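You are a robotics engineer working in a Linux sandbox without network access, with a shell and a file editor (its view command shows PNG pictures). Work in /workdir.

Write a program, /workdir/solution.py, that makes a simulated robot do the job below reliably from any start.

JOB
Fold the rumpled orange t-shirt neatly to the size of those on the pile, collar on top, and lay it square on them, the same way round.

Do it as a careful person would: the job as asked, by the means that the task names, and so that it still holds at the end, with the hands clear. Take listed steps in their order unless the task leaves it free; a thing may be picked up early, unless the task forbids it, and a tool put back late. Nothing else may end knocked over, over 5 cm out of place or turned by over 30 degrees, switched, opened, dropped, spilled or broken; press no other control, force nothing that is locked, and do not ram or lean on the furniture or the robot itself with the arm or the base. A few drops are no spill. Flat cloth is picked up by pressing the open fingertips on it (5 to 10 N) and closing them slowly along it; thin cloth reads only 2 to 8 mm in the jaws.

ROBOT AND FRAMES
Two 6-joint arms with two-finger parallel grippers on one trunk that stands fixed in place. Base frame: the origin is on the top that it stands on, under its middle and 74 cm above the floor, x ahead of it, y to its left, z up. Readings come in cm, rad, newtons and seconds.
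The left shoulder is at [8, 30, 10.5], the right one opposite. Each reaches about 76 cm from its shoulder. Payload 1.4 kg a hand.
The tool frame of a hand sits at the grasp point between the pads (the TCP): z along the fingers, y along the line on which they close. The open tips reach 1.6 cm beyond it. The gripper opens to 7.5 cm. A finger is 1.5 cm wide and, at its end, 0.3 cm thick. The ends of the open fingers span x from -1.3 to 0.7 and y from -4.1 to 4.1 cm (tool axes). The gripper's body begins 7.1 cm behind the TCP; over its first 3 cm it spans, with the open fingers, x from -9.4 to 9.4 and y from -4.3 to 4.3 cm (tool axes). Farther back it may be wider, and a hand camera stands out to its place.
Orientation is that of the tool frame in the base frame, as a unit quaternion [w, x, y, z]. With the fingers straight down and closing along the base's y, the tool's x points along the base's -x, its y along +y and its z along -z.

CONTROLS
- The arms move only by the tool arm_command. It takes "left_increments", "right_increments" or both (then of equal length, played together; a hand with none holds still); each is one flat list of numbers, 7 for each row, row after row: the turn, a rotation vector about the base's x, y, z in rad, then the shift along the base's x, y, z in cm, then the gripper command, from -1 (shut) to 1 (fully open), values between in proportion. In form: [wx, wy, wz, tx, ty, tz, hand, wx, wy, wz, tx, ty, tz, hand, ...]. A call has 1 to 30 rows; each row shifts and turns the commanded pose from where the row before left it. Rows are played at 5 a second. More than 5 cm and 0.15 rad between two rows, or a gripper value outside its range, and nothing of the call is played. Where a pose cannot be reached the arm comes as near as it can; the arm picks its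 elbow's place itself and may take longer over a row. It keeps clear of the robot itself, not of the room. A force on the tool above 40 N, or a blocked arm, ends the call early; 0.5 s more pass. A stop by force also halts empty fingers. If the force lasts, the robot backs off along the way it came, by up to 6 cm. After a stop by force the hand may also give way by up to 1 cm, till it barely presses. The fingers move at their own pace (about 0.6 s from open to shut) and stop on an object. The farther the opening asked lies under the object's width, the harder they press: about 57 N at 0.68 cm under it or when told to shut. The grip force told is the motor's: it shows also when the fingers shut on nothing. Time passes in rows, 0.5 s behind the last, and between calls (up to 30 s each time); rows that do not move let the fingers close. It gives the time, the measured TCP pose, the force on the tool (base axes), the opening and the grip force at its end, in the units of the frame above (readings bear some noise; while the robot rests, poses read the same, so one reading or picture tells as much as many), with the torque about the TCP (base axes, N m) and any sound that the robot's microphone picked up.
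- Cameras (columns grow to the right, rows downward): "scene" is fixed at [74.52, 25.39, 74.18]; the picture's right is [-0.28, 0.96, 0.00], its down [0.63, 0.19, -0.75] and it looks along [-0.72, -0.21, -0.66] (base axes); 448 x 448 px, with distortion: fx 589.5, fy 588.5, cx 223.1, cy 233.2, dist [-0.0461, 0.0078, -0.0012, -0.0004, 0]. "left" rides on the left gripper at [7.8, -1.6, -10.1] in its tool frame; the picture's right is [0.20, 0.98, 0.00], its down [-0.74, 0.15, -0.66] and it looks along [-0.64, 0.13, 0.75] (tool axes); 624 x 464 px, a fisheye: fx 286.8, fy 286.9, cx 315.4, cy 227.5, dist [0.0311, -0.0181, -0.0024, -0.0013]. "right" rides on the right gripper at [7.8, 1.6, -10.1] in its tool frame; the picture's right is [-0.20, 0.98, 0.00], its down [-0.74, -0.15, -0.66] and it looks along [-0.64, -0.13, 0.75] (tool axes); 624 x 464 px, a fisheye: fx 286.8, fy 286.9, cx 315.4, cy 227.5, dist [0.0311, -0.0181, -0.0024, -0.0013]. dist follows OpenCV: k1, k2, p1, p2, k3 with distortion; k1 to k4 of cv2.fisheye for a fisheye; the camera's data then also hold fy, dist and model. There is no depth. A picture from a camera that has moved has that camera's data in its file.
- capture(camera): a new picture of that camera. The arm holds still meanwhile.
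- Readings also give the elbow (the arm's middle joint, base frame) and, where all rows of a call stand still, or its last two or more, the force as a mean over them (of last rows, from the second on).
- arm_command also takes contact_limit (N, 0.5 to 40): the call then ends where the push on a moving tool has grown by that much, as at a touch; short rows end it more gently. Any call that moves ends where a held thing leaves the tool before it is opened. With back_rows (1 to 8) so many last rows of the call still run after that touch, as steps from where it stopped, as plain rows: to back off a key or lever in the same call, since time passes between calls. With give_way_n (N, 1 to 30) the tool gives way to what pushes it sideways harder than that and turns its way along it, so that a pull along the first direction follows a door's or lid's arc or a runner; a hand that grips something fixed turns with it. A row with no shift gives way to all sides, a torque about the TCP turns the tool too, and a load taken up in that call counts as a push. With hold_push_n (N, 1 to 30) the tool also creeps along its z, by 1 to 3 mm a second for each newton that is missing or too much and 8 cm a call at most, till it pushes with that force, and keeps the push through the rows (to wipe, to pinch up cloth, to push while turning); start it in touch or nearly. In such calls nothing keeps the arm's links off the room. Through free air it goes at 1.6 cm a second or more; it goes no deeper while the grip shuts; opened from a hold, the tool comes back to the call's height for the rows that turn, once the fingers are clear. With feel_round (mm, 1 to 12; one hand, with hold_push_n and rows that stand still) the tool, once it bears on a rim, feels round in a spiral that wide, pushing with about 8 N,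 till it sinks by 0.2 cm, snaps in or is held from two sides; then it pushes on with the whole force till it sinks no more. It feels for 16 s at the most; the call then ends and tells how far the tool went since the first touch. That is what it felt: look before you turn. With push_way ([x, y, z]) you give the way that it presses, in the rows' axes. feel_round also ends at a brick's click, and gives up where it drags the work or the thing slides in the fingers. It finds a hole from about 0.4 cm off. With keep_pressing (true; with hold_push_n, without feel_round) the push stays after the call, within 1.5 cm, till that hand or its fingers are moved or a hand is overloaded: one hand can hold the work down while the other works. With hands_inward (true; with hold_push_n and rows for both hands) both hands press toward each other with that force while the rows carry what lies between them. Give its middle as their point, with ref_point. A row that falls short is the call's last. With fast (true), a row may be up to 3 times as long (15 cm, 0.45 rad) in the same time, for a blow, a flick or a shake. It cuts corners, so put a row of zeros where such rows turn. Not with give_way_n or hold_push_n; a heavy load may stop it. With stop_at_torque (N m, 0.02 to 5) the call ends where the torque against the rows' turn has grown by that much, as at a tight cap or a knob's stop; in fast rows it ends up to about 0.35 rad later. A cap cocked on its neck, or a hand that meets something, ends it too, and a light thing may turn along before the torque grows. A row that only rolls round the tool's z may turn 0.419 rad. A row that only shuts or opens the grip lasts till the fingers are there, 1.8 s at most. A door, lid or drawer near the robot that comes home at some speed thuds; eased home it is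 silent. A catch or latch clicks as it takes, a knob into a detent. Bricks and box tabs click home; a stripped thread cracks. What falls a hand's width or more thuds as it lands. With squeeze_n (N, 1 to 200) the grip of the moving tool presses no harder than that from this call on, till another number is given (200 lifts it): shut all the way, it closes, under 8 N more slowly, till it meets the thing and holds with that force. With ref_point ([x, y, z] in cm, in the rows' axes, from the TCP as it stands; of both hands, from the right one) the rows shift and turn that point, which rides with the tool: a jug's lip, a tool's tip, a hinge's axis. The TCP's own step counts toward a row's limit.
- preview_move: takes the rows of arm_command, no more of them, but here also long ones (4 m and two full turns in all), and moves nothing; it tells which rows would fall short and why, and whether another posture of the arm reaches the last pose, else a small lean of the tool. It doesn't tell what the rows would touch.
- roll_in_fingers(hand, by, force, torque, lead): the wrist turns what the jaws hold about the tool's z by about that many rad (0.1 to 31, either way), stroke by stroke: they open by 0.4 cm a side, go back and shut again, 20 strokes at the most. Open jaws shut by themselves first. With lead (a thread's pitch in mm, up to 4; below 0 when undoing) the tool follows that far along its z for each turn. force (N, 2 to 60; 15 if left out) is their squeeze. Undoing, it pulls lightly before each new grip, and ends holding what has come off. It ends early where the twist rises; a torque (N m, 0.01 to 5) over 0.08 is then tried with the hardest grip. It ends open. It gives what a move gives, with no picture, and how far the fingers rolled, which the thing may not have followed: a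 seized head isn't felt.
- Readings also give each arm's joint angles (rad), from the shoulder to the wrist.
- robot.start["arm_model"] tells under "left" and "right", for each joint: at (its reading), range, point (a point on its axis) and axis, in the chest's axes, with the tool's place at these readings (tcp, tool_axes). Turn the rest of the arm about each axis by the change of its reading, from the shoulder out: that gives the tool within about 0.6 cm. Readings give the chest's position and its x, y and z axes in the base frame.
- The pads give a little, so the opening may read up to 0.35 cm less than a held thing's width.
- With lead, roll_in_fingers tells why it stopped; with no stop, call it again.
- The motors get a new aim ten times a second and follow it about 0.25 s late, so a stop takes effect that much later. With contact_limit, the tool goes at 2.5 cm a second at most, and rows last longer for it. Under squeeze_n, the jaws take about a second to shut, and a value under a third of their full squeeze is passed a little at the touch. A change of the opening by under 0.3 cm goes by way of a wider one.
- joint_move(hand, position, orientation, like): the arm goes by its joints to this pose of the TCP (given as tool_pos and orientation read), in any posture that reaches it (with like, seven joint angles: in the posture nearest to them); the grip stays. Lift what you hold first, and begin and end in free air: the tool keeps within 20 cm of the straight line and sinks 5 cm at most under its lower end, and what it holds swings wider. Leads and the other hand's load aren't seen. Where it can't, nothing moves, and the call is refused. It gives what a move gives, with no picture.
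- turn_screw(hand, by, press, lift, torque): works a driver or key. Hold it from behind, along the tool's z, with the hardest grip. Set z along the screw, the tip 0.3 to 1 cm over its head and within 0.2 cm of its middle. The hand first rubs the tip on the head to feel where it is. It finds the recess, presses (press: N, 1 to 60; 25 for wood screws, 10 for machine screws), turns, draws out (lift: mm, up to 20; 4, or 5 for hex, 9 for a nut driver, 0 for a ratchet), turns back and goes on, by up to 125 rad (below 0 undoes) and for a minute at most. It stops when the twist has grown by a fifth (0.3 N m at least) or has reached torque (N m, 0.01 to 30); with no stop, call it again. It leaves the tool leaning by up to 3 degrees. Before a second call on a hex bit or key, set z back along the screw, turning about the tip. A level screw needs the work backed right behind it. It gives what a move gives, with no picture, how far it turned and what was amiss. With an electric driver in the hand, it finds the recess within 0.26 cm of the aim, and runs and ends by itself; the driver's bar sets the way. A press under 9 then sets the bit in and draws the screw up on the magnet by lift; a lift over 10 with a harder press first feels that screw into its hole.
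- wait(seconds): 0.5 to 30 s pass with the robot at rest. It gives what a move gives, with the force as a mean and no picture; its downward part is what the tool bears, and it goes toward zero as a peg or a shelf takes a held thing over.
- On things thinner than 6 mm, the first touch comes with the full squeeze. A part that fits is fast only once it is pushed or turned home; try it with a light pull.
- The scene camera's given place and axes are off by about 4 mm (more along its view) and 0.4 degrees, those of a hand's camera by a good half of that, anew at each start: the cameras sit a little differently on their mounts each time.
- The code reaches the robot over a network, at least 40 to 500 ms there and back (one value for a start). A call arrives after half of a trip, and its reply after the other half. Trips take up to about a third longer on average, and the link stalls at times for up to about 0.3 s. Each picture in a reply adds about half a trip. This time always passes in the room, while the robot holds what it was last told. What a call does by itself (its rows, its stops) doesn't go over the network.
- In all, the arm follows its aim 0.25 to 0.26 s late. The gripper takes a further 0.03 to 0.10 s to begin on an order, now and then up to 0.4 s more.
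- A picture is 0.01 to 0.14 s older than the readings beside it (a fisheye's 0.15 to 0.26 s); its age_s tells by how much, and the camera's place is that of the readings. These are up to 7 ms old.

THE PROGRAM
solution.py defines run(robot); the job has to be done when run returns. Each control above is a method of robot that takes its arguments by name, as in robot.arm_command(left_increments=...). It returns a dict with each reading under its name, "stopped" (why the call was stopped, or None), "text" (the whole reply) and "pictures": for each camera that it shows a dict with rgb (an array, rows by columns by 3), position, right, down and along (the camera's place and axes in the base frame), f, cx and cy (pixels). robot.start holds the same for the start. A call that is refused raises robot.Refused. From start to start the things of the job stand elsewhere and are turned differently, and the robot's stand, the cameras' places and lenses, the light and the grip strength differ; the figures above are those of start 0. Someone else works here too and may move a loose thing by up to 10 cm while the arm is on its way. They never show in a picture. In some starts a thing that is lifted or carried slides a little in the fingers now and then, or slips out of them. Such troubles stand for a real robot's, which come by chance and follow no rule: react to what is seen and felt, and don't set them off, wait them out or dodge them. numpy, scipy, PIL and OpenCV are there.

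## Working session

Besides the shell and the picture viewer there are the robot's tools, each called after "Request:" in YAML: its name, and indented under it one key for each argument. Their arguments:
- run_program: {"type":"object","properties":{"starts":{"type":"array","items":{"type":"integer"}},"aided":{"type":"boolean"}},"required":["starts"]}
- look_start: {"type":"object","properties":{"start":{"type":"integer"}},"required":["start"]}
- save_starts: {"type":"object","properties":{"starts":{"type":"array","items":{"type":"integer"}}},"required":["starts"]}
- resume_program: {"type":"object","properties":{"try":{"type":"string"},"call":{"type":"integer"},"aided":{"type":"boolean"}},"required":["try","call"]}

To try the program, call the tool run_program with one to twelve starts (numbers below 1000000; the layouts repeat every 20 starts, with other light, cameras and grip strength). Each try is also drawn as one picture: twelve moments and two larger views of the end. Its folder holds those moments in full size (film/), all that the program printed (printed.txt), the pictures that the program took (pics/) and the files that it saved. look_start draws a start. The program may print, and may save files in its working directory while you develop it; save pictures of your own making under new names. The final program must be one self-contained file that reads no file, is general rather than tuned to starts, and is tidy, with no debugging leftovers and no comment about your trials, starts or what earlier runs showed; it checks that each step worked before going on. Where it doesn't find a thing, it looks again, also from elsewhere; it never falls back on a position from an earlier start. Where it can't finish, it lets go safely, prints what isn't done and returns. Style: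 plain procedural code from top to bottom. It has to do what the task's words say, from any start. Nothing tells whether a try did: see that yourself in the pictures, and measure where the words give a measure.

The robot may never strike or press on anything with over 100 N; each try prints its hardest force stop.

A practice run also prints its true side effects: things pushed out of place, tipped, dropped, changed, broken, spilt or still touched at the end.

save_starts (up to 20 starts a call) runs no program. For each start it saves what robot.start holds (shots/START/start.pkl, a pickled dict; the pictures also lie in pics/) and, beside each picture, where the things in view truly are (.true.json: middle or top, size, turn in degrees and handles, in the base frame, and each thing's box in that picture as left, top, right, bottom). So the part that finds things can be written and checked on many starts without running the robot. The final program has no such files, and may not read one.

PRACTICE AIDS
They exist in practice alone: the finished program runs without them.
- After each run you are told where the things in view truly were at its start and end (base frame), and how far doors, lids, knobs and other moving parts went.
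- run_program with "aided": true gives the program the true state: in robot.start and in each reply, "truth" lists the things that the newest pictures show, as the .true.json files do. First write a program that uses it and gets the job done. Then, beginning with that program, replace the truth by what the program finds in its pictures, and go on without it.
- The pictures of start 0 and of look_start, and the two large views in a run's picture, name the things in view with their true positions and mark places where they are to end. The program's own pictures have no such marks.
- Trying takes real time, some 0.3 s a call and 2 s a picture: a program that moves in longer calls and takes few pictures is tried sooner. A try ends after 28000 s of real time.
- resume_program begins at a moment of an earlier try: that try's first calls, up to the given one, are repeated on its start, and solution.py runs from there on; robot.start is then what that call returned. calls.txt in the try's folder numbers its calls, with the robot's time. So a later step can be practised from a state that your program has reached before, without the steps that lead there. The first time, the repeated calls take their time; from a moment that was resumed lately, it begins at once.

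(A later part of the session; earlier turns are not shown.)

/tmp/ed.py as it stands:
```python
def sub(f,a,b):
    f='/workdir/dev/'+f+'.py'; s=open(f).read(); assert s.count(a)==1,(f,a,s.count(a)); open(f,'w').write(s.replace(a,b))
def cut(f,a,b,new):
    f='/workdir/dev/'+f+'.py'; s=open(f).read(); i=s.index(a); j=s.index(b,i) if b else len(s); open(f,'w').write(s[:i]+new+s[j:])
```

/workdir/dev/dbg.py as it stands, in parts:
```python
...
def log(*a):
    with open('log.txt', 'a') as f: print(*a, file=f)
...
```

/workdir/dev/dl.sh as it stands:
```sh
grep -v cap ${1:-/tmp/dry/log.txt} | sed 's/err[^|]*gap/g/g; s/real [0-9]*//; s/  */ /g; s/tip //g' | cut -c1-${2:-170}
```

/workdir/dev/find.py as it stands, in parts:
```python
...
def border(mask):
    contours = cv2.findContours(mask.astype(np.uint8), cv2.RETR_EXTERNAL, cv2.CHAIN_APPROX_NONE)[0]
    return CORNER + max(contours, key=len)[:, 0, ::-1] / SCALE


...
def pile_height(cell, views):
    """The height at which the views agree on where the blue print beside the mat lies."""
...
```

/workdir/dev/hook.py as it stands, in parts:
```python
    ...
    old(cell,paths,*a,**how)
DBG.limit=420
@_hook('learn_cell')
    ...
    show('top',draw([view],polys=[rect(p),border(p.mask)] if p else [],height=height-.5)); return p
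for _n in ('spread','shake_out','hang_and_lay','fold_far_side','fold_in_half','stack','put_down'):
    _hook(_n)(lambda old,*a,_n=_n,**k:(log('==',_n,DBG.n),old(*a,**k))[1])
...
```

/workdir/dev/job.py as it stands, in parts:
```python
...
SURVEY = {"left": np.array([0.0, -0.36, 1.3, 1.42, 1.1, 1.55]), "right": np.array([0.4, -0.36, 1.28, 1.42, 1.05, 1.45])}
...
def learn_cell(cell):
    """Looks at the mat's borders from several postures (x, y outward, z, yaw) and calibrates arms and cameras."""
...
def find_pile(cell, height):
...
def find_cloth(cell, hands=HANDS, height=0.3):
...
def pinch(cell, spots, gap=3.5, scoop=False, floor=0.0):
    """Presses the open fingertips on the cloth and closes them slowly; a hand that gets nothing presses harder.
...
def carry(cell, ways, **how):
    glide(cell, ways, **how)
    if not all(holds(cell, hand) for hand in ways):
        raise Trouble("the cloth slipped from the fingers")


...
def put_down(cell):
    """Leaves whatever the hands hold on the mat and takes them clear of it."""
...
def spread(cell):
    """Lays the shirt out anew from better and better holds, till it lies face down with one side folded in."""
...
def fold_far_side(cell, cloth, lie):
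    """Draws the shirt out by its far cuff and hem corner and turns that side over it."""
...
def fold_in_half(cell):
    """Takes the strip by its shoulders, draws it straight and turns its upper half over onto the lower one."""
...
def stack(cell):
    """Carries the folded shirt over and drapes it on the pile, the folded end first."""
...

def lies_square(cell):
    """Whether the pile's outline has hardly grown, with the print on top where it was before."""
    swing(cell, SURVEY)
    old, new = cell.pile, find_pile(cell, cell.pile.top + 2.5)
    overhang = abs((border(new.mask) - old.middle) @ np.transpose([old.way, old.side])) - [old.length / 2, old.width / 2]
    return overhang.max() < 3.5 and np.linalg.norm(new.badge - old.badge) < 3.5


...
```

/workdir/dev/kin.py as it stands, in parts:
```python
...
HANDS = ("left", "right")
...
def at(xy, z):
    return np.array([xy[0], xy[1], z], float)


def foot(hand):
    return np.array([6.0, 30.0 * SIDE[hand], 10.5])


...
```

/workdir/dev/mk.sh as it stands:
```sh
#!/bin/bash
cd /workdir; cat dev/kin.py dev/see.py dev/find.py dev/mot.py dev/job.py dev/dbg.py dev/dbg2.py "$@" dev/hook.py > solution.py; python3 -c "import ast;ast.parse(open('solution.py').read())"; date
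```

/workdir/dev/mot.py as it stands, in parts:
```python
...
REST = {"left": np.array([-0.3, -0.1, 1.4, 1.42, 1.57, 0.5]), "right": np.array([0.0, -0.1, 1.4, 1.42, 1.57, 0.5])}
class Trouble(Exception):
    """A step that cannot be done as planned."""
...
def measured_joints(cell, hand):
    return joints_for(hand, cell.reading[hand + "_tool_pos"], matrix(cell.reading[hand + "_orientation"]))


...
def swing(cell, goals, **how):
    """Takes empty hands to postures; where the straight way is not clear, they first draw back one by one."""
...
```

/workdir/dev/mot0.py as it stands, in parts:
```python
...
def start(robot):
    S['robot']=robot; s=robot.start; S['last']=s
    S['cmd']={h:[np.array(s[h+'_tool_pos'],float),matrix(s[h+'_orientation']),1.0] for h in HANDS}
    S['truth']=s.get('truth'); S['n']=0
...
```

```bash
cd /workdir/dev; cat > /tmp/e2.py <<'EOF'
exec(open('/tmp/ed.py').read())
cut('job','def lies_square',None,'''def check_pile(cell):
    """Makes sure that the pile's outline has hardly grown and that the print on top lies where it did before."""
    swing(cell, SURVEY)
    old, new = cell.pile, find_pile(cell, cell.pile.top + 2.5)
    overhang = abs((border(new.mask) - old.middle) @ np.transpose([old.way, old.side])) - [old.length / 2, old.width / 2]
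    if overhang.max() > 3.5 or np.linalg.norm(new.badge - old.badge) > 3.5:
        raise Trouble("the shirt does not lie square on the pile")


def start_over(cell):
    """Frees the hands and, where the shirt has got onto the pile, brings it back to the mat."""
    put_down(cell)
    try:
        find_cloth(cell)
    except Trouble:
        if cell.pile:
            swing(cell, {"left": REST["left"]})
            pinch(cell, {"right": (cell.pile.middle, (0, 0, 0))}, gap=6, floor=cell.pile.top + 1.2)
            carry(cell, {"right": [at(cell.pile.middle, 25)]})
            put_down(cell)


def run(robot):
    cell = SimpleNamespace(robot=robot, reading=robot.start, errors={name: np.zeros(18) for name in HANDS + ("scene",)},
                           gap={hand: robot.start[hand + "_finger_gap"] for hand in HANDS}, missed=[], pile=None,
                           keep_off=np.zeros((2, 3)), wall=foot("right")[1] - 13)
    cell.aim = {hand: measured_joints(cell, hand) for hand in HANDS}
    for attempt in range(6):
        try:
            if attempt:
                start_over(cell)
            cell.pile = cell.pile or find_pile(cell, pile_height(cell, learn_cell(cell)))
            fold_far_side(cell, *spread(cell))
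            fold_in_half(cell)
            stack(cell)
            check_pile(cell)
            print("Done: the shirt lies folded on the pile.")
            return
        except (Trouble, robot.Refused) as trouble:
            print("Setback:", trouble)
    with contextlib.suppress(Trouble, robot.Refused):
        put_down(cell)
        swing(cell, REST)
    print("Not done: the shirt is not folded and laid square on the pile.")
''')
sub('fake','max(.6,','max(.7,')
sub('hook',"'stack','put_down')","'stack','put_down','take_packet','check_pile','trail')")
sub('hook','DBG.limit=420','DBG.limit=520\n_print=print\ndef print(*a): log("TROUBLE",*a); _print(*a)')
EOF
python3 /tmp/e2.py; ./mk.sh; python3 fake.py 0 5; ./dl.sh | tail -42
```

```text
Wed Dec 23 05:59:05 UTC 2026Traceback (most recent call last):
  File "/workdir/solution.py", line 1207, in _
    try: old(Spy(robot))
         ~~~^^^^^^^^^^^^
  File "/workdir/solution.py", line 1101, in run
    cell.pile = cell.pile or find_pile(cell, pile_height(cell, learn_cell(cell)))
                                                               ~~~~~~~~~~^^^^^^
  File "/workdir/solution.py", line 1165, in <lambda>
    old=globals()[name]; globals()[name]=lambda *a,**k:f(old,*a,**k)
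                                                       ~^^^^^^^^^^^^
  File "/workdir/solution.py", line 1179, in _
    cell.robot.cell=cell; v=old(cell); log('mat',cell.mat); dump('cal',(cell.errors,cell.mat)); dump('calviews',v); return v
                            ~~~^^^^^^
  File "/workdir/solution.py", line 699, in learn_cell
    swing(cell, arrange(cell, tips, angles, angles, LOOSE)[1], gaps=NARROW, rest=1)
    ~~~~~^^^^^^^^^^^^^^^^^^^^^^^^^^^^^^^^^^^^^^^^^^^^^^^^^^^^^^^^^^^^^^^^^^^^^^^^^^
  File "/workdir/solution.py", line 677, in swing
    play(cell, sweep(cell, goals), **how)
    ~~~~^^^^^^^^^^^^^^^^^^^^^^^^^^^^^^^^^
  File "/workdir/solution.py", line 1165, in <lambda>
    old=globals()[name]; globals()[name]=lambda *a,**k:f(old,*a,**k)
                                                       ~^^^^^^^^^^^^
  File "/workdir/solution.py", line 1173, in _
    old(cell,paths,*a,**how)
    ~~~^^^^^^^^^^^^^^^^^^^^^
  File "/workdir/solution.py", line 647, in play
    cell.reading = cell.robot.arm_command(**rows, **options)
                   ~~~~~~~~~~~~~~~~~~~~~~^^^^^^^^^^^^^^^^^^^
  File "/workdir/solution.py", line 1144, in arm_command
    log('#', DBG.n, 't', r['clock'], 'real', round(_time.time() - DBG.t0), 'rows', len(rows), s, *extra)
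    ~~~^^^^^^^^^^^^^^^^^^^^^^^^^^^^^^^^^^^^^^^^^^^^^^^^^^^^^^^^^^^^^^^^^^^^^^^^^^^^^^^^^^^^^^^^^^^^^^^^^
  File "/workdir/solution.py", line 1121, in log
    with open('log.txt', 'a') as f: print(*a, file=f)
                                    ~~~~~^^^^^^^^^^^^
TypeError: print() got an unexpected keyword argument 'file'

During handling of the above exception, another exception occurred:

Traceback (most recent call last):
  File "/workdir/dev/fake.py", line 63, in <module>
    for i in sys.argv[1:]: DBG.n=0; f=Fake(int(i)); run(f); print(i,'ok',round(f.t),'s',DBG.n,'calls')
                                                    ~~~^^^
  File "/workdir/solution.py", line 1165, in <lambda>
    old=globals()[name]; globals()[name]=lambda *a,**k:f(old,*a,**k)
                                                       ~^^^^^^^^^^^^
  File "/workdir/solution.py", line 1209, in _
    import traceback; log(traceback.format_exc()); print('FAILED')
                      ~~~^^^^^^^^^^^^^^^^^^^^^^^^
  File "/workdir/solution.py", line 1121, in log
    with open('log.txt', 'a') as f: print(*a, file=f)
                                    ~~~~~^^^^^^^^^^^^
TypeError: print() got an unexpected keyword argument 'file'
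```

```bash
cd /workdir/dev; python3 - <<'EOF'
exec(open('/tmp/ed.py').read())
sub('hook','def print(*a): log("TROUBLE",*a); _print(*a)','def print(*a,**k):\n    if not k: log("TROUBLE",*a)\n    _print(*a,**k)')
EOF
./mk.sh; python3 fake.py 0; ./dl.sh | grep -n -A32 "== stack" | head -60; ./dl.sh | grep -c ROOM
```

```text
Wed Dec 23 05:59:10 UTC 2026
Done: the shirt lies folded on the pile.
0 ok 272 s 130 calls
116:== stack 113
117-# 114 t 235.0 rows 19 | l [30.1 17.8 39.1] [ 69 -18 -48] g 0.7 | r [21.8 -8.2 37.1] [-40 0 46] g 0.7 
118-block [ 28.7 -27.7] -179.85723160299582 [23.14 19.32 1. -0.05]
119-pile 0.0 [ 33.26 -27.71]
120-== take_packet 115
121-# 116 t 236.4 rows 3 | l [30.1 17.8 39.1] [ 69 -18 -48] g 0.7 | r [22.5 -9.1 39.8] [-40 -15 51] g 0.7 
122-cloth 402 printed 29.92
123-block [25.22 -0.91] -101.75 [22.08 18.78 1. 0.33]
124-pinch [array([19.83, -4.67]), array([28.57, -6.53])] [[-102.0, 0.0, 18.0], [78.0, 0.0, 18.0]] 0.0
125-# 120 t 242.0 rows 24 | l [14.5 0.4 9.4] [-102 0 7] g 6.8 | r [ 33.9 -11.6 9.4] [78 1 6] g 6.8 
126-# 121 t 246.2 rows 17 | l [19.8 -4.7 -2. ] [-102 0 28] g 0.7 | r [28.6 -6.5 -1.8] [78 0 28] g 0.7 
127-# 122 t 249.0 rows 10 | l [20.6 -0.8 20.6] [-102 1 31] g 0.7 | r [29.4 -2.6 20.6] [ 79 16 -10] g 0.7 
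128-# 123 t 253.6 rows 19 | l [ 41. -23.2 20.6] [-177 4 52] g 0.7 | r [ 41. -32.1 20.6] [-1 20 10] g 0.7 
129-# 124 t 259.0 rows 23 | l [ 23.9 -23.2 1. ] [-180 0 22] g 0.7 | r [ 23.9 -32.1 1. ] [ 1 -3 13] g 0.7 
130-# 125 t 260.4 rows 3 | l [ 23.9 -21.7 1.2] [-180 0 22] g 3.0 | r [ 23.9 -33.6 1.2] [ 2 -3 9] g 3.0 
131-# 126 t 262.8 rows 8 | l [ 23.9 -18.2 8.7] [-180 0 22] g 3.0 | r [ 23.9 -37.1 8.7] [ 8 -5 0] g 3.0 
132-== check_pile 126
133-# 127 t 269.6 rows 30 | l [30.7 16.3 37.4] [ 58 -9 -48] g 3.0 | r [ 24.2 -10. 37.5] [-40 -10 49] g 3.0 
134-# 128 t 270.8 rows 2 | l [30.1 17.8 39.1] [ 69 -18 -48] g 3.0 | r [22.5 -9.1 39.8] [-40 -15 51] g 3.0 
135-# 129 t 272.2 rows 3 | l [30.1 17.8 39.1] [ 69 -18 -48] g 0.7 | r [21.8 -8.2 37.1] [-40 0 46] g 0.7 
136-block [ 27.8 -26.7] 179.78290718614778 [21.71 18.07 1. -0.02]
137-pile 2.5 [ 32.05 -26.7 ]
138-TROUBLE Done: the shirt lies folded on the pile.
139-TROUBLE 0 ok 272 s 130 calls
3
```

Request:
run_program:
  starts: [0,1,2,5,8,9,11,15,16,17,18,19]
  aided: true

```text
start 0: the program ran to its end; ended at 520 s after 204 calls; force stops 0; side effects: none; picture: runs/023_start0/film.png
truly, at the start (base frame, cm): orange t-shirt middle [25.4, 13.1, 2.4], its own corners (two of the hem, then the upper outer ends) [[24.1, 15.8, 0.1], [23.4, 13.4, 0.1], [28.8, 8.8, 0.1], [17.2, 12.9, 0.7]], the middle of its top edge [31.3, 14.5, 1.0], 23% lying open; folded orange t-shirt middle [28.5, -27.5, 3.1], turned 91.0 degrees; folded orange t-shirt middle [27.5, -27.9, 1.0], turned 89.0 degrees; cool pack middle [36.2, 50.5, 0.8], turned -179.0 degrees; test strip box middle [24.2, 50.7, 0.9], turned 178.0 degrees; blue mailer left inner wall middle [27.6, 61.5, 0.2], turned to 0.0 degrees (shut 90.0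, open 0.0); blue mailer left wall top middle [27.6, 65.1, 0.2], turned to 0.0 degrees (shut 90.0, open 0.0); blue mailer left front ear middle [37.0, 69.8, 0.2], turned to -0.0 degrees (shut 90.0, open 0.0); blue mailer left outer wall middle [27.6, 68.8, 0.2], turned to 0.0 degrees (shut 90.0, open 0.0)
truly, at the end (base frame, cm): orange t-shirt middle [21.2, 10.8, 0.5], its own corners (two of the hem, then the upper outer ends) [[12.0, -12.9, 1.2], [30.3, 5.8, 1.0], [17.3, 36.2, 0.8], [39.0, -2.6, 0.9]], the middle of its top edge [33.1, 22.1, 0.2], 64% lying open; folded orange t-shirt middle [28.5, -27.5, 3.1], turned 91.0 degrees; folded orange t-shirt middle [27.5, -27.9, 1.0], turned 89.0 degrees; cool pack middle [36.2, 50.5, 0.8], turned -179.0 degrees; washing basket middle [-20.5, 13.0, 4.3], turned -90.0 degrees; test strip box middle [24.2, 50.7, 0.9], turned 178.0 degrees
truly, parts that move: blue mailer left inner wall turns from 90 (shut) to 0 (open) degrees: 0 at the start, 0 to 0 on the way, 0 at the end; blue mailer left wall top turns from 90 (shut) to 0 (open) degrees: 0 at the start, 0 to 0 on the way, 0 at the end; blue mailer left front ear turns from 90 (shut) to 0 (open) degrees: -0 at the start, -0 to -0 on the way, -0 at the end; blue mailer left outer wall turns from 90 (shut) to 0 (open) degrees: 0 at the start, 0 to 0 on the way, 0 at the end; blue mailer left back ear turns from 90 (shut) to 0 (open) degrees: 0 at the start, 0 to 0 on the way, 0 at the end; blue mailer left lid wing turns from 90 (shut) to 0 (open) degrees: 0 at the start, 0 to 0 on the way, 0 at the end; blue mailer back wall turns from 90 (shut) to 0 (open) degrees: -0 at the start, -0 to -0 on the way, -0 at the end
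FAILED

start 1: the program ran to its end; ended at 354 s after 141 calls; force stops 0; side effects: none; picture: runs/023_start1/film.png
truly, at the start (base frame, cm): orange t-shirt middle [23.8, 15.3, 2.4], its own corners (two of the hem, then the upper outer ends) [[23.1, 18.2, 0.1], [21.9, 16.0, 0.1], [26.2, 10.4, 0.1], [15.7, 16.7, 0.7]], the middle of its top edge [29.9, 15.3, 1.0], 23% lying open; folded orange t-shirt middle [28.5, -27.5, 3.1], turned 91.0 degrees; folded orange t-shirt middle [27.5, -27.9, 1.0], turned 89.0 degrees; cool pack middle [36.2, 50.5, 0.8], turned -179.0 degrees; test strip box middle [24.2, 50.7, 0.9], turned 178.0 degrees; blue mailer left inner wall middle [27.6, 61.5, 0.2], turned to 0.0 degrees (shut 90.0, open 0.0); blue mailer left wall top middle [27.6, 65.1, 0.2], turned to 0.0 degrees (shut 90.0, open 0.0); blue mailer left front ear middle [37.0, 69.8, 0.2], turned to -0.0 degrees (shut 90.0, open 0.0); blue mailer left outer wall middle [27.6, 68.8, 0.2], turned to 0.0 degrees (shut 90.0, open 0.0)
truly, at the end (base frame, cm): orange t-shirt middle [29.7, -28.3, 5.6], its own corners (two of the hem, then the upper outer ends) [[20.4, -28.8, 4.7], [20.7, -25.2, 4.5], [27.7, -32.8, 6.9], [31.7, -35.7, 5.5]], the middle of its top edge [18.6, -29.2, 4.3], 27% lying open; folded orange t-shirt middle [28.5, -27.5, 3.1], turned 91.0 degrees; folded orange t-shirt middle [27.5, -27.9, 1.0], turned 89.0 degrees
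truly, parts that move: blue mailer left inner wall turns from 90 (shut) to 0 (open) degrees: 0 at the start, 0 to 0 on the way, 0 at the end; blue mailer left wall top turns from 90 (shut) to 0 (open) degrees: 0 at the start, 0 to 0 on the way, 0 at the end; blue mailer left front ear turns from 90 (shut) to 0 (open) degrees: -0 at the start, -0 to -0 on the way, -0 at the end; blue mailer left outer wall turns from 90 (shut) to 0 (open) degrees: 0 at the start, 0 to 0 on the way, 0 at the end; blue mailer left back ear turns from 90 (shut) to 0 (open) degrees: 0 at the start, 0 to 0 on the way, 0 at the end; blue mailer left lid wing turns from 90 (shut) to 0 (open) degrees: 0 at the start, 0 to 0 on the way, 0 at the end; blue mailer back wall turns from 90 (shut) to 0 (open) degrees: -0 at the start, -0 to -0 on the way, -0 at the end
Done: the shirt lies folded on the pile.

start 2: the program ran to its end; ended at 348 s after 142 calls; force stops 0; side effects: none; picture: runs/023_start2/film.png
truly, at the start (base frame, cm): orange t-shirt middle [20.2, 0.4, 2.4], its own corners (two of the hem, then the upper outer ends) [[19.0, 3.2, 0.1], [18.2, 0.8, 0.1], [23.3, -4.1, 0.1], [11.9, 0.6, 0.7]], the middle of its top edge [26.2, 1.4, 1.0], 23% lying open; folded orange t-shirt middle [28.5, -32.5, 3.1], turned 91.0 degrees; folded orange t-shirt middle [27.5, -32.9, 1.0], turned 89.0 degrees; cool pack middle [36.2, 45.5, 0.8], turned -179.0 degrees; test strip box middle [24.2, 45.7, 0.9], turned 178.0 degrees; blue mailer left inner wall middle [27.6, 56.5, 0.2], turned to 0.0 degrees (shut 90.0, open 0.0); pond sample flask middle [12.5, 45.5, 1.0], turned -178.0 degrees; blue mailer left wall top middle [27.6, 60.1, 0.2], turned to 0.0 degrees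 (shut 90.0, open 0.0); blue mailer left front ear middle [37.0, 64.8, 0.2], turned to -0.0 degrees (shut 90.0, open 0.0); blue mailer left outer wall middle [27.6, 63.8, 0.2], turned to 0.0 degrees (shut 90.0, open 0.0)
truly, at the end (base frame, cm): orange t-shirt middle [29.6, -33.2, 5.5], its own corners (two of the hem, then the upper outer ends) [[20.5, -36.8, 4.8], [20.1, -30.1, 4.3], [26.5, -37.2, 5.6], [29.7, -32.0, 5.2]], the middle of its top edge [18.5, -33.3, 4.3], 27% lying open; folded orange t-shirt middle [28.5, -32.6, 3.1], turned 91.0 degrees; folded orange t-shirt middle [27.5, -32.9, 1.0], turned 89.0 degrees
truly, parts that move: blue mailer left inner wall turns from 90 (shut) to 0 (open) degrees: 0 at the start, 0 to 0 on the way, 0 at the end; blue mailer left wall top turns from 90 (shut) to 0 (open) degrees: 0 at the start, 0 to 0 on the way, 0 at the end; blue mailer left front ear turns from 90 (shut) to 0 (open) degrees: -0 at the start, -0 to -0 on the way, -0 at the end; blue mailer left outer wall turns from 90 (shut) to 0 (open) degrees: 0 at the start, 0 to 0 on the way, 0 at the end; blue mailer left back ear turns from 90 (shut) to 0 (open) degrees: 0 at the start, 0 to 0 on the way, 0 at the end; blue mailer left lid wing turns from 90 (shut) to 0 (open) degrees: 0 at the start, 0 to 0 on the way, 0 at the end; blue mailer back wall turns from 90 (shut) to 0 (open) degrees: -0 at the start, -0 to -0 on the way, -0 at the end
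Done: the shirt lies folded on the pile.

start 5: the program ran to its end; ended at 523 s after 215 calls; force stops 0; side effects: club tee is still touched; picture: runs/023_start5/film.png
truly, at the start (base frame, cm): orange t-shirt middle [22.0, -0.4, 2.4], its own corners (two of the hem, then the upper outer ends) [[22.4, 2.6, 0.1], [20.5, 1.0, 0.1], [22.4, -5.9, 0.1], [15.1, 4.0, 0.7]], the middle of its top edge [27.7, -2.7, 1.0], 23% lying open; cool pack middle [36.2, 40.5, 0.8], turned -179.0 degrees; folded orange t-shirt middle [28.5, -37.5, 3.1], turned 91.0 degrees; folded orange t-shirt middle [27.5, -37.9, 1.0], turned 89.0 degrees; test strip box middle [24.2, 40.7, 0.9], turned 178.0 degrees; blue mailer left inner wall middle [27.6, 51.5, 0.2], turned to 0.0 degrees (shut 90.0, open 0.0); blue mailer left wall top middle [27.6, 55.1, 0.2], turned to 0.0 degrees (shut 90.0, open 0.0); blue mailer left front ear middle [37.0, 59.8, 0.2], turned to -0.0 degrees (shut 90.0, open 0.0); blue mailer left outer wall middle [27.6, 58.8, 0.2], turned to 0.0 degrees (shut 90.0, open 0.0); blue mailer left back ear middle [18.3, 59.8, 0.2], turned to 0.0 degrees (shut 90.0, open 0.0); blue mailer front wall middle [37.1, 72.5, 0.2], turned to 0.0 degrees (shut 90.0, open 0.0)
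truly, at the end (base frame, cm): orange t-shirt middle [35.9, 9.5, -0.1], its own corners (two of the hem, then the upper outer ends) [[45.5, -12.3, -3.6], [28.7, -13.2, 1.9], [39.4, 20.4, 1.1], [46.4, 21.0, -11.6]], the middle of its top edge [31.7, 28.6, 0.8], 61% lying open; test strip box middle [24.2, 40.7, 0.9], turned 178.0 degrees; cool pack middle [36.2, 40.5, 0.8], turned -179.0 degrees; pond sample flask middle [12.5, 40.5, 1.0], turned -178.0 degrees; folded orange t-shirt middle [28.4, -37.5, 3.1], turned 91.0 degrees; blue mailer left inner wall middle [27.6, 51.5, 0.2], turned to 0.0 degrees (shut 90.0, open 0.0); folded orange t-shirt middle [27.5, -37.9, 1.0], turned 88.0 degrees; blue mailer left back ear middle [18.3, 59.8, 0.2], turned to 0.0 degrees (shut 90.0, open 0.0); blue mailer left lid wing middle [8.7, 60.8, 0.2], turned to 0.0 degrees (shut 90.0, open 0.0)
truly, parts that move: blue mailer left inner wall turns from 90 (shut) to 0 (open) degrees: 0 at the start, 0 to 0 on the way, 0 at the end; blue mailer left wall top turns from 90 (shut) to 0 (open) degrees: 0 at the start, 0 to 0 on the way, 0 at the end; blue mailer left front ear turns from 90 (shut) to 0 (open) degrees: -0 at the start, -0 to -0 on the way, -0 at the end; blue mailer left outer wall turns from 90 (shut) to 0 (open) degrees: 0 at the start, 0 to 0 on the way, 0 at the end; blue mailer left back ear turns from 90 (shut) to 0 (open) degrees: 0 at the start, 0 to 0 on the way, 0 at the end; blue mailer front wall turns from 90 (shut) to 0 (open) degrees: 0 at the start, 0 to 0 on the way, 0 at the end; blue mailer left lid wing turns from 90 (shut) to 0 (open) degrees: 0 at the start, 0 to 0 on the way, 0 at the end; blue mailer back wall turns from 90 (shut) to 0 (open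) degrees: -0 at the start, -0 to -0 on the way, -0 at the end
Setback: the shirt does not lie square on the pile
FAILED

start 8: the program ran to its end; ended at 524 s after 212 calls; force stops 0; side effects: club tee is still touched; picture: runs/023_start8/film.png
truly, at the start (base frame, cm): orange t-shirt middle [19.4, 8.9, 2.4], its own corners (two of the hem, then the upper outer ends) [[17.5, 11.3, 0.1], [17.3, 8.8, 0.1], [23.5, 5.4, 0.1], [11.3, 7.0, 0.7]], the middle of its top edge [24.9, 11.4, 1.0], 23% lying open; folded orange t-shirt middle [28.5, -27.5, 3.1], turned 91.0 degrees; cool pack middle [36.2, 50.5, 0.8], turned -179.0 degrees; test strip box middle [24.2, 50.7, 0.9], turned 178.0 degrees; pond sample flask middle [12.5, 50.5, 1.0], turned -178.0 degrees; blue mailer left inner wall middle [27.6, 61.5, 0.2], turned to 0.0 degrees (shut 90.0, open 0.0); blue mailer left wall top middle [27.6, 65.1, 0.2], turned to 0.0 degrees (shut 90.0, open 0.0); blue mailer left front ear middle [37.0, 69.8, 0.2], turned to -0.0 degrees (shut 90.0, open 0.0); blue mailer left outer wall middle [27.6, 68.8, 0.2], turned to 0.0 degrees (shut 90.0, open 0.0)
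truly, at the end (base frame, cm): orange t-shirt middle [22.3, 11.9, 0.8], its own corners (two of the hem, then the upper outer ends) [[32.1, 7.1, 2.3], [9.1, -12.7, 1.3], [39.7, 1.3, 1.1], [16.7, 35.8, 0.4]], the middle of its top edge [27.1, 21.2, 0.2], 53% lying open; pond sample flask middle [12.5, 50.5, 1.0], turned -178.0 degrees; test strip box middle [24.2, 50.7, 0.9], turned 178.0 degrees; cool pack middle [36.2, 50.5, 0.8], turned -179.0 degrees; folded orange t-shirt middle [28.5, -27.5, 3.1], turned 91.0 degrees; folded orange t-shirt middle [27.5, -27.9, 1.0], turned 89.0 degrees; blue mailer left back ear middle [18.3, 69.8, 0.2], turned to 0.0 degrees (shut 90.0, open 0.0); blue mailer left outer wall middle [27.6, 68.8, 0.2], turned to 0.0 degrees (shut 90.0, open 0.0); blue mailer left lid wing middle [8.7, 70.8, 0.2], turned to 0.0 degrees (shut 90.0, open 0.0); clothes peg middle [-22.0, 23.0, 0.9], turned 50.0 degrees; washing basket middle [-20.5, 13.0, 4.3], turned -90.0 degrees
truly, parts that move: blue mailer left inner wall turns from 90 (shut) to 0 (open) degrees: 0 at the start, 0 to 0 on the way, 0 at the end; blue mailer left wall top turns from 90 (shut) to 0 (open) degrees: 0 at the start, 0 to 0 on the way, 0 at the end; blue mailer left front ear turns from 90 (shut) to 0 (open) degrees: -0 at the start, -0 to -0 on the way, -0 at the end; blue mailer left outer wall turns from 90 (shut) to 0 (open) degrees: 0 at the start, 0 to 0 on the way, 0 at the end; blue mailer left back ear turns from 90 (shut) to 0 (open) degrees: 0 at the start, 0 to 0 on the way, 0 at the end; blue mailer left lid wing turns from 90 (shut) to 0 (open) degrees: 0 at the start, 0 to 0 on the way, 0 at the end
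Setback: the folded shirt is not like those on the pile
FAILED

start 9: the program ran to its end; ended at 521 s after 203 calls; force stops 0; side effects: club tee is still touched; picture: runs/023_start9/film.png
truly, at the start (base frame, cm): orange t-shirt middle [19.3, 6.8, 2.4], its own corners (two of the hem, then the upper outer ends) [[19.2, 9.9, 0.1], [17.6, 7.9, 0.1], [20.7, 1.6, 0.1], [11.7, 9.9, 0.7]], the middle of its top edge [25.3, 5.7, 1.0], 24% lying open; folded orange t-shirt middle [28.5, -27.5, 3.1], turned 91.0 degrees; folded orange t-shirt middle [27.5, -27.9, 1.0], turned 89.0 degrees; cool pack middle [36.2, 50.5, 0.8], turned -179.0 degrees; test strip box middle [24.2, 50.7, 0.9], turned 178.0 degrees; blue mailer left inner wall middle [27.6, 61.5, 0.2], turned to 0.0 degrees (shut 90.0, open 0.0); blue mailer left wall top middle [27.6, 65.1, 0.2], turned to 0.0 degrees (shut 90.0, open 0.0); blue mailer left front ear middle [37.0, 69.8, 0.2], turned to -0.0 degrees (shut 90.0, open 0.0); blue mailer left outer wall middle [27.6, 68.8, 0.2], turned to 0.0 degrees (shut 90.0, open 0.0)
truly, at the end (base frame, cm): orange t-shirt middle [24.1, 14.3, 0.7], its own corners (two of the hem, then the upper outer ends) [[32.9, 8.4, 0.2], [12.2, -11.5, 0.6], [41.6, 1.2, 0.8], [18.2, 36.0, 1.4]], the middle of its top edge [35.5, 26.7, 0.2], 62% lying open; pond sample flask middle [12.5, 50.5, 1.0], turned -178.0 degrees; test strip box middle [24.2, 50.7, 0.9], turned 178.0 degrees; cool pack middle [36.2, 50.5, 0.8], turned -179.0 degrees; folded orange t-shirt middle [28.5, -27.5, 3.1], turned 91.0 degrees; folded orange t-shirt middle [27.5, -27.9, 1.0], turned 89.0 degrees; blue mailer left inner wall middle [27.6, 61.5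, 0.2], turned to 0.0 degrees (shut 90.0, open 0.0); blue mailer left wall top middle [27.6, 65.1, 0.2], turned to 0.0 degrees (shut 90.0, open 0.0); blue mailer left back ear middle [18.3, 69.8, 0.2], turned to 0.0 degrees (shut 90.0, open 0.0); blue mailer left outer wall middle [27.6, 68.8, 0.2], turned to 0.0 degrees (shut 90.0, open 0.0); blue mailer left lid wing middle [8.7, 70.8, 0.2], turned to 0.0 degrees (shut 90.0, open 0.0); washing basket middle [-20.5, 13.0, 4.3], turned -90.0 degrees
truly, parts that move: blue mailer left inner wall turns from 90 (shut) to 0 (open) degrees: 0 at the start, 0 to 0 on the way, 0 at the end; blue mailer left wall top turns from 90 (shut) to 0 (open) degrees: 0 at the start, 0 to 0 on the way, 0 at the end; blue mailer left front ear turns from 90 (shut) to 0 (open) degrees: -0 at the start, -0 to -0 on the way, -0 at the end; blue mailer left outer wall turns from 90 (shut) to 0 (open) degrees: 0 at the start, 0 to 0 on the way, 0 at the end; blue mailer left back ear turns from 90 (shut) to 0 (open) degrees: 0 at the start, 0 to 0 on the way, 0 at the end; blue mailer left lid wing turns from 90 (shut) to 0 (open) degrees: 0 at the start, 0 to 0 on the way, 0 at the end
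Setback: the folded shirt is not like those on the pile
FAILED

start 11: the program ran to its end; ended at 522 s after 232 calls; force stops 0; side effects: none; picture: runs/023_start11/film.png
truly, at the start (base frame, cm): orange t-shirt middle [19.2, 9.7, 2.4], its own corners (two of the hem, then the upper outer ends) [[17.4, 12.2, 0.1], [17.2, 9.7, 0.1], [23.2, 6.1, 0.1], [11.1, 8.2, 0.7]], the middle of its top edge [24.9, 12.0, 1.0], 24% lying open; folded orange t-shirt middle [28.5, -27.5, 3.1], turned 91.0 degrees; folded orange t-shirt middle [27.5, -27.9, 1.0], turned 89.0 degrees; cool pack middle [36.2, 50.5, 0.8], turned -179.0 degrees; test strip box middle [24.2, 50.7, 0.9], turned 178.0 degrees; blue mailer left inner wall middle [27.6, 61.5, 0.2], turned to 0.0 degrees (shut 90.0, open 0.0); blue mailer left wall top middle [27.6, 65.1, 0.2], turned to 0.0 degrees (shut 90.0, open 0.0); blue mailer left front ear middle [37.0, 69.8, 0.2], turned to -0.0 degrees (shut 90.0, open 0.0); blue mailer left outer wall middle [27.6, 68.8, 0.2], turned to 0.0 degrees (shut 90.0, open 0.0)
truly, at the end (base frame, cm): orange t-shirt middle [23.5, 12.2, 0.5], its own corners (two of the hem, then the upper outer ends) [[42.4, -6.3, 1.4], [47.0, 24.6, -0.4], [16.1, 36.2, 0.9], [10.6, -9.4, 1.6]], the middle of its top edge [6.3, 13.9, 0.3], 89% lying open; folded orange t-shirt middle [28.5, -27.5, 3.1], turned 91.0 degrees; folded orange t-shirt middle [27.5, -27.9, 1.0], turned 89.0 degrees
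truly, parts that move: blue mailer left inner wall turns from 90 (shut) to 0 (open) degrees: 0 at the start, 0 to 0 on the way, 0 at the end; blue mailer left wall top turns from 90 (shut) to 0 (open) degrees: 0 at the start, 0 to 0 on the way, 0 at the end; blue mailer left front ear turns from 90 (shut) to 0 (open) degrees: -0 at the start, -0 to -0 on the way, -0 at the end; blue mailer left outer wall turns from 90 (shut) to 0 (open) degrees: 0 at the start, 0 to 0 on the way, 0 at the end; blue mailer left back ear turns from 90 (shut) to 0 (open) degrees: 0 at the start, 0 to 0 on the way, 0 at the end; blue mailer left lid wing turns from 90 (shut) to 0 (open) degrees: 0 at the start, 0 to 0 on the way, 0 at the end; blue mailer back wall turns from 90 (shut) to 0 (open) degrees: -0 at the start, -0 to -0 on the way, -0 at the end
Setback: stopped in row 4 (left hand): the held thing left the tool; the commanded pose is now the measured one
FAILED

start 15: the program ran to its end; ended at 416 s after 170 calls; force stops 0; side effects: none; picture: runs/023_start15/film.png
truly, at the start (base frame, cm): orange t-shirt middle [21.3, 11.5, 2.4], its own corners (two of the hem, then the upper outer ends) [[20.3, 14.4, 0.1], [19.3, 12.0, 0.1], [24.2, 6.9, 0.1], [13.1, 12.1, 0.7]], the middle of its top edge [27.4, 12.2, 1.0], 23% lying open; folded orange t-shirt middle [28.5, -32.5, 3.1], turned 91.0 degrees; cool pack middle [36.2, 45.5, 0.8], turned -179.0 degrees; test strip box middle [24.2, 45.7, 0.9], turned 178.0 degrees; blue mailer left inner wall middle [27.6, 56.5, 0.2], turned to 0.0 degrees (shut 90.0, open 0.0); pond sample flask middle [12.5, 45.5, 1.0], turned -178.0 degrees; blue mailer left wall top middle [27.6, 60.1, 0.2], turned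 to 0.0 degrees (shut 90.0, open 0.0); blue mailer left front ear middle [37.0, 64.8, 0.2], turned to -0.0 degrees (shut 90.0, open 0.0); blue mailer left outer wall middle [27.6, 63.8, 0.2], turned to 0.0 degrees (shut 90.0, open 0.0)
truly, at the end (base frame, cm): orange t-shirt middle [29.4, -33.5, 5.4], its own corners (two of the hem, then the upper outer ends) [[20.5, -36.0, 5.1], [21.6, -30.9, 4.7], [25.5, -38.4, 5.5], [27.2, -29.2, 5.0]], the middle of its top edge [18.8, -33.4, 4.3], 26% lying open; folded orange t-shirt middle [28.4, -32.5, 3.1], turned 91.0 degrees; folded orange t-shirt middle [27.5, -32.9, 1.0], turned 89.0 degrees
truly, parts that move: blue mailer left inner wall turns from 90 (shut) to 0 (open) degrees: 0 at the start, 0 to 0 on the way, 0 at the end; blue mailer left wall top turns from 90 (shut) to 0 (open) degrees: 0 at the start, 0 to 0 on the way, 0 at the end; blue mailer left front ear turns from 90 (shut) to 0 (open) degrees: -0 at the start, -0 to -0 on the way, -0 at the end; blue mailer left outer wall turns from 90 (shut) to 0 (open) degrees: 0 at the start, 0 to 0 on the way, 0 at the end; blue mailer left back ear turns from 90 (shut) to 0 (open) degrees: 0 at the start, 0 to 0 on the way, 0 at the end; blue mailer left lid wing turns from 90 (shut) to 0 (open) degrees: 0 at the start, 0 to 0 on the way, 0 at the end; blue mailer back wall turns from 90 (shut) to 0 (open) degrees: -0 at the start, -0 to -0 on the way, -0 at the end; blue mailer lid turns from 90 (shut) to 0 (open) degrees: -0 at the start, -0 to -0 on the way, -0 at the end
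Done: the shirt lies folded on the pile.

start 16: the program ran to its end; ended at 522 s after 183 calls; force stops 0; side effects: none; picture: runs/023_start16/film.png
truly, at the start (base frame, cm): orange t-shirt middle [19.7, 10.6, 2.4], its own corners (two of the hem, then the upper outer ends) [[20.0, 13.6, 0.1], [18.1, 12.0, 0.1], [20.2, 5.2, 0.1], [12.6, 14.8, 0.7]], the middle of its top edge [25.4, 8.5, 1.0], 23% lying open; folded orange t-shirt middle [28.5, -27.5, 3.1], turned 91.0 degrees; folded orange t-shirt middle [27.5, -27.9, 1.0], turned 89.0 degrees; cool pack middle [36.2, 50.5, 0.8], turned -179.0 degrees; test strip box middle [24.2, 50.7, 0.9], turned 178.0 degrees; blue mailer left inner wall middle [27.6, 61.5, 0.2], turned to 0.0 degrees (shut 90.0, open 0.0); blue mailer left wall top middle [27.6, 65.1, 0.2], turned to 0.0 degrees (shut 90.0, open 0.0); blue mailer left front ear middle [37.0, 69.8, 0.2], turned to -0.0 degrees (shut 90.0, open 0.0); blue mailer left outer wall middle [27.6, 68.8, 0.2], turned to 0.0 degrees (shut 90.0, open 0.0)
truly, at the end (base frame, cm): orange t-shirt middle [30.9, 20.5, 1.7], its own corners (two of the hem, then the upper outer ends) [[32.2, 5.2, 0.2], [25.9, 7.5, 0.1], [34.0, 23.8, 4.6], [29.7, 14.5, 0.6]], the middle of its top edge [33.4, 35.4, 0.5], 34% lying open; folded orange t-shirt middle [28.5, -27.5, 3.1], turned 91.0 degrees; folded orange t-shirt middle [27.5, -27.9, 1.0], turned 89.0 degrees
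truly, parts that move: blue mailer left inner wall turns from 90 (shut) to 0 (open) degrees: 0 at the start, 0 to 0 on the way, 0 at the end; blue mailer left wall top turns from 90 (shut) to 0 (open) degrees: 0 at the start, 0 to 0 on the way, 0 at the end; blue mailer left front ear turns from 90 (shut) to 0 (open) degrees: -0 at the start, -0 to -0 on the way, -0 at the end; blue mailer left outer wall turns from 90 (shut) to 0 (open) degrees: 0 at the start, 0 to 0 on the way, 0 at the end; blue mailer left back ear turns from 90 (shut) to 0 (open) degrees: 0 at the start, 0 to 0 on the way, 0 at the end; blue mailer left lid wing turns from 90 (shut) to 0 (open) degrees: 0 at the start, 0 to 0 on the way, 0 at the end
FAILED

start 17: the program ran to its end; ended at 520 s after 202 calls; force stops 0; side effects: club tee is still touched; picture: runs/023_start17/film.png
truly, at the start (base frame, cm): orange t-shirt middle [18.0, 8.5, 2.4], its own corners (two of the hem, then the upper outer ends) [[16.7, 11.2, 0.1], [16.0, 8.8, 0.1], [21.3, 4.2, 0.1], [9.8, 8.4, 0.7]], the middle of its top edge [24.0, 9.7, 1.0], 23% lying open; folded orange t-shirt middle [28.5, -27.5, 3.1], turned 91.0 degrees; folded orange t-shirt middle [27.5, -27.9, 1.0], turned 89.0 degrees; cool pack middle [36.2, 50.5, 0.8], turned -179.0 degrees; test strip box middle [24.2, 50.7, 0.9], turned 178.0 degrees; blue mailer left inner wall middle [27.6, 61.5, 0.2], turned to 0.0 degrees (shut 90.0, open 0.0); blue mailer left wall top middle [27.6, 65.1, 0.2], turned to 0.0 degrees (shut 90.0, open 0.0); blue mailer left front ear middle [37.0, 69.8, 0.2], turned to -0.0 degrees (shut 90.0, open 0.0); blue mailer left outer wall middle [27.6, 68.8, 0.2], turned to 0.0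 degrees (shut 90.0, open 0.0)
truly, at the end (base frame, cm): orange t-shirt middle [54.9, 9.2, 21.1], its own corners (two of the hem, then the upper outer ends) [[53.0, -11.5, 7.0], [52.9, -11.6, 35.4], [56.1, 18.0, 23.9], [54.9, 21.6, -0.9]], the middle of its top edge [54.5, 28.2, 24.7], 12% lying open; folded orange t-shirt middle [28.5, -27.5, 3.1], turned 91.0 degrees
truly, parts that move: blue mailer left inner wall turns from 90 (shut) to 0 (open) degrees: 0 at the start, 0 to 0 on the way, 0 at the end; blue mailer left wall top turns from 90 (shut) to 0 (open) degrees: 0 at the start, 0 to 0 on the way, 0 at the end; blue mailer left front ear turns from 90 (shut) to 0 (open) degrees: -0 at the start, -0 to -0 on the way, -0 at the end; blue mailer left outer wall turns from 90 (shut) to 0 (open) degrees: 0 at the start, 0 to 0 on the way, 0 at the end; blue mailer left back ear turns from 90 (shut) to 0 (open) degrees: 0 at the start, 0 to 0 on the way, 0 at the end; blue mailer left lid wing turns from 90 (shut) to 0 (open) degrees: 0 at the start, 0 to 0 on the way, 0 at the end
Setback: the shirt does not lie square on the pile
FAILED

start 18: the program ran to its end; ended at 522 s after 207 calls; force stops 1, the hardest at 40 N; side effects: none; picture: runs/023_start18/film.png
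truly, at the start (base frame, cm): orange t-shirt middle [20.9, 11.1, 2.4], its own corners (two of the hem, then the upper outer ends) [[20.8, 14.2, 0.1], [19.2, 12.3, 0.1], [22.1, 5.8, 0.1], [13.3, 14.4, 0.7]], the middle of its top edge [26.8, 9.8, 1.0], 23% lying open; folded orange t-shirt middle [28.5, -32.5, 3.1], turned 91.0 degrees; folded orange t-shirt middle [27.5, -32.9, 1.0], turned 89.0 degrees; cool pack middle [36.2, 45.5, 0.8], turned -179.0 degrees; test strip box middle [24.2, 45.7, 0.9], turned 178.0 degrees; blue mailer left inner wall middle [27.6, 56.5, 0.2], turned to 0.0 degrees (shut 90.0, open 0.0); blue mailer left wall top middle [27.6, 60.1, 0.2], turned to 0.0 degrees (shut 90.0, open 0.0); blue mailer left front ear middle [37.0, 64.8, 0.2], turned to -0.0 degrees (shut 90.0, open 0.0); blue mailer left outer wall middle [27.6, 63.8, 0.2], turned to 0.0 degrees (shut 90.0, open 0.0)
truly, at the end (base frame, cm): orange t-shirt middle [20.3, 6.3, 0.7], its own corners (two of the hem, then the upper outer ends) [[34.2, 6.3, 0.2], [17.1, -9.5, 1.2], [31.8, -11.9, 0.2], [15.7, 32.4, 1.3]], the middle of its top edge [31.9, 13.4, 0.2], 56% lying open; folded orange t-shirt middle [28.5, -32.5, 3.1], turned 91.0 degrees; folded orange t-shirt middle [27.5, -32.9, 1.0], turned 89.0 degrees
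truly, parts that move: blue mailer left inner wall turns from 90 (shut) to 0 (open) degrees: 0 at the start, 0 to 0 on the way, 0 at the end; blue mailer left wall top turns from 90 (shut) to 0 (open) degrees: 0 at the start, 0 to 0 on the way, 0 at the end; blue mailer left front ear turns from 90 (shut) to 0 (open) degrees: -0 at the start, -0 to -0 on the way, -0 at the end; blue mailer left outer wall turns from 90 (shut) to 0 (open) degrees: 0 at the start, 0 to 0 on the way, 0 at the end; blue mailer left back ear turns from 90 (shut) to 0 (open) degrees: 0 at the start, 0 to 0 on the way, 0 at the end; blue mailer left lid wing turns from 90 (shut) to 0 (open) degrees: 0 at the start, 0 to 0 on the way, 0 at the end; blue mailer back wall turns from 90 (shut) to 0 (open) degrees: -0 at the start, -0 to -0 on the way, -0 at the end; blue mailer front wall turns from 90 (shut) to 0 (open) degrees: 0 at the start, 0 to 0 on the way, 0 at the end
Setback: the shirt does not lie square on the pile
FAILED

start 19: the program ran to its end; ended at 405 s after 152 calls; force stops 1, the hardest at 40 N; side effects: none; picture: runs/023_start19/film.png
truly, at the start (base frame, cm): orange t-shirt middle [20.2, 7.3, 2.4], its own corners (two of the hem, then the upper outer ends) [[20.6, 10.3, 0.1], [18.7, 8.7, 0.1], [20.6, 1.8, 0.1], [13.3, 11.7, 0.7]], the middle of its top edge [25.9, 5.0, 1.0], 24% lying open; folded orange t-shirt middle [28.5, -27.5, 3.1], turned 91.0 degrees; folded orange t-shirt middle [27.5, -27.9, 1.0], turned 89.0 degrees; cool pack middle [36.2, 50.5, 0.8], turned -179.0 degrees; test strip box middle [24.2, 50.7, 0.9], turned 178.0 degrees; blue mailer left inner wall middle [27.6, 61.5, 0.2], turned to 0.0 degrees (shut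 90.0, open 0.0); blue mailer left wall top middle [27.6, 65.1, 0.2], turned to 0.0 degrees (shut 90.0, open 0.0); blue mailer left front ear middle [37.0, 69.8, 0.2], turned to -0.0 degrees (shut 90.0, open 0.0); blue mailer left outer wall middle [27.6, 68.8, 0.2], turned to 0.0 degrees (shut 90.0, open 0.0)
truly, at the end (base frame, cm): orange t-shirt middle [29.7, -28.0, 5.5], its own corners (two of the hem, then the upper outer ends) [[21.2, -33.2, 5.0], [22.4, -25.3, 4.8], [25.0, -33.0, 5.8], [32.0, -24.5, 5.0]], the middle of its top edge [17.9, -28.3, 4.3], 26% lying open; folded orange t-shirt middle [28.5, -27.5, 3.1], turned 91.0 degrees; folded orange t-shirt middle [27.5, -27.9, 1.0], turned 89.0 degrees
truly, parts that move: blue mailer left inner wall turns from 90 (shut) to 0 (open) degrees: 0 at the start, 0 to 0 on the way, 0 at the end; blue mailer left wall top turns from 90 (shut) to 0 (open) degrees: 0 at the start, 0 to 0 on the way, 0 at the end; blue mailer left front ear turns from 90 (shut) to 0 (open) degrees: -0 at the start, -0 to -0 on the way, -0 at the end; blue mailer left outer wall turns from 90 (shut) to 0 (open) degrees: 0 at the start, 0 to 0 on the way, 0 at the end; blue mailer left back ear turns from 90 (shut) to 0 (open) degrees: 0 at the start, 0 to 0 on the way, 0 at the end; blue mailer left lid wing turns from 90 (shut) to 0 (open) degrees: 0 at the start, 0 to 0 on the way, 0 at the end; blue mailer back wall turns from 90 (shut) to 0 (open) degrees: -0 at the start, -0 to -0 on the way, -0 at the end
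Done: the shirt lies folded on the pile.
```

```bash
cd /workdir; cat > dev/sum.py <<'EOF'
import sys,re,glob,numpy as np
AB=dict(shake_out='SH',fold_far_side='FAR',fold_in_half='HALF',take_packet='PK',check_pile='CHK',put_down='PUT',trail='tr')
for d in sorted(glob.glob('/workdir/runs/%03d_start*'%int(sys.argv[1])),key=lambda d:int(d.split('start')[1])):
    o=[]; L=None; t=0; stage=''; pin=0
    for l in open(d+'/log.txt'):
        m=re.search(r'l tip \[([^]]*)\]',l)
        if m: L=np.array(m[1].split(),float)
        m=re.match(r'# \d+ t ([\d.]+)',l)
        if m: t=float(m[1])
        if m and stage=='take_packet':
            g=re.findall(r'gap ([\d.]+)',l)
            if pin and len(g)==2 and float(g[0])<2: o.append('g'+'/'.join(x[1:] if x[0]=='0' else x for x in g))
        if 'passed its limit' in l and l[0]=='#': o.append('F!'+l.split()[1])
        if 'out of reach' in l and l[0]=='#': o.append('OOR'+l.split()[1])
        if 'blocked' in l: o.append('BLK'+l.split()[1])
        if l.startswith('cloth') and stage in('spread','hang_and_lay'): o.append('A'+l.split()[1])
        if l.startswith('cloth'): pin=0
        if l.startswith('block') and stage in('fold_in_half','take_packet','check_pile'): o.append('['+','.join(l.split('[')[-1].split()))
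        if l.startswith('fit'): m=re.search(r'\] (\d+) creases \[(.*)\]',l); c=np.array(m[2].split(),float); o.append('b'+m[1]+('(%.1f,%.1f)'%tuple(c) if (abs(c-9.5)<4).all() else ''))
        if l.startswith('hold'): o.append('r'+l[6:].split(',')[0])
        if l.startswith('TROUBLE') or l.startswith('Runtime'): o.append('<'+l.strip().split(':',1)[1][1:32]+'>')
        if l.startswith('=='):
            stage=l.split()[1]
            if stage in AB and stage!='shake_out': o.append(AB[stage]+l.split()[2])
        if l.startswith('pinch'): pin=1
        if l.startswith('pinch') and l.count('array')==1 and L is not None and L[2]<9 and L[1]>20:
            p=np.array(re.search(r'array\(\[([^]]*)\]',l)[1].split(','),float); o.append('len%.0f'%np.linalg.norm(p-L[:2]))
    print(d.split('start')[1]+':',*o,'t',round(t))
EOF
python3 dev/sum.py 23
```

```text
Traceback (most recent call last):
  File "/workdir/dev/sum.py", line 21, in <module>
    if l.startswith('TROUBLE') or l.startswith('Runtime'): o.append('<'+l.strip().split(':',1)[1][1:32]+'>')
                                                                        ~~~~~~~~~~~~~~~~~~~~~~^^^
IndexError: list index out of range
```

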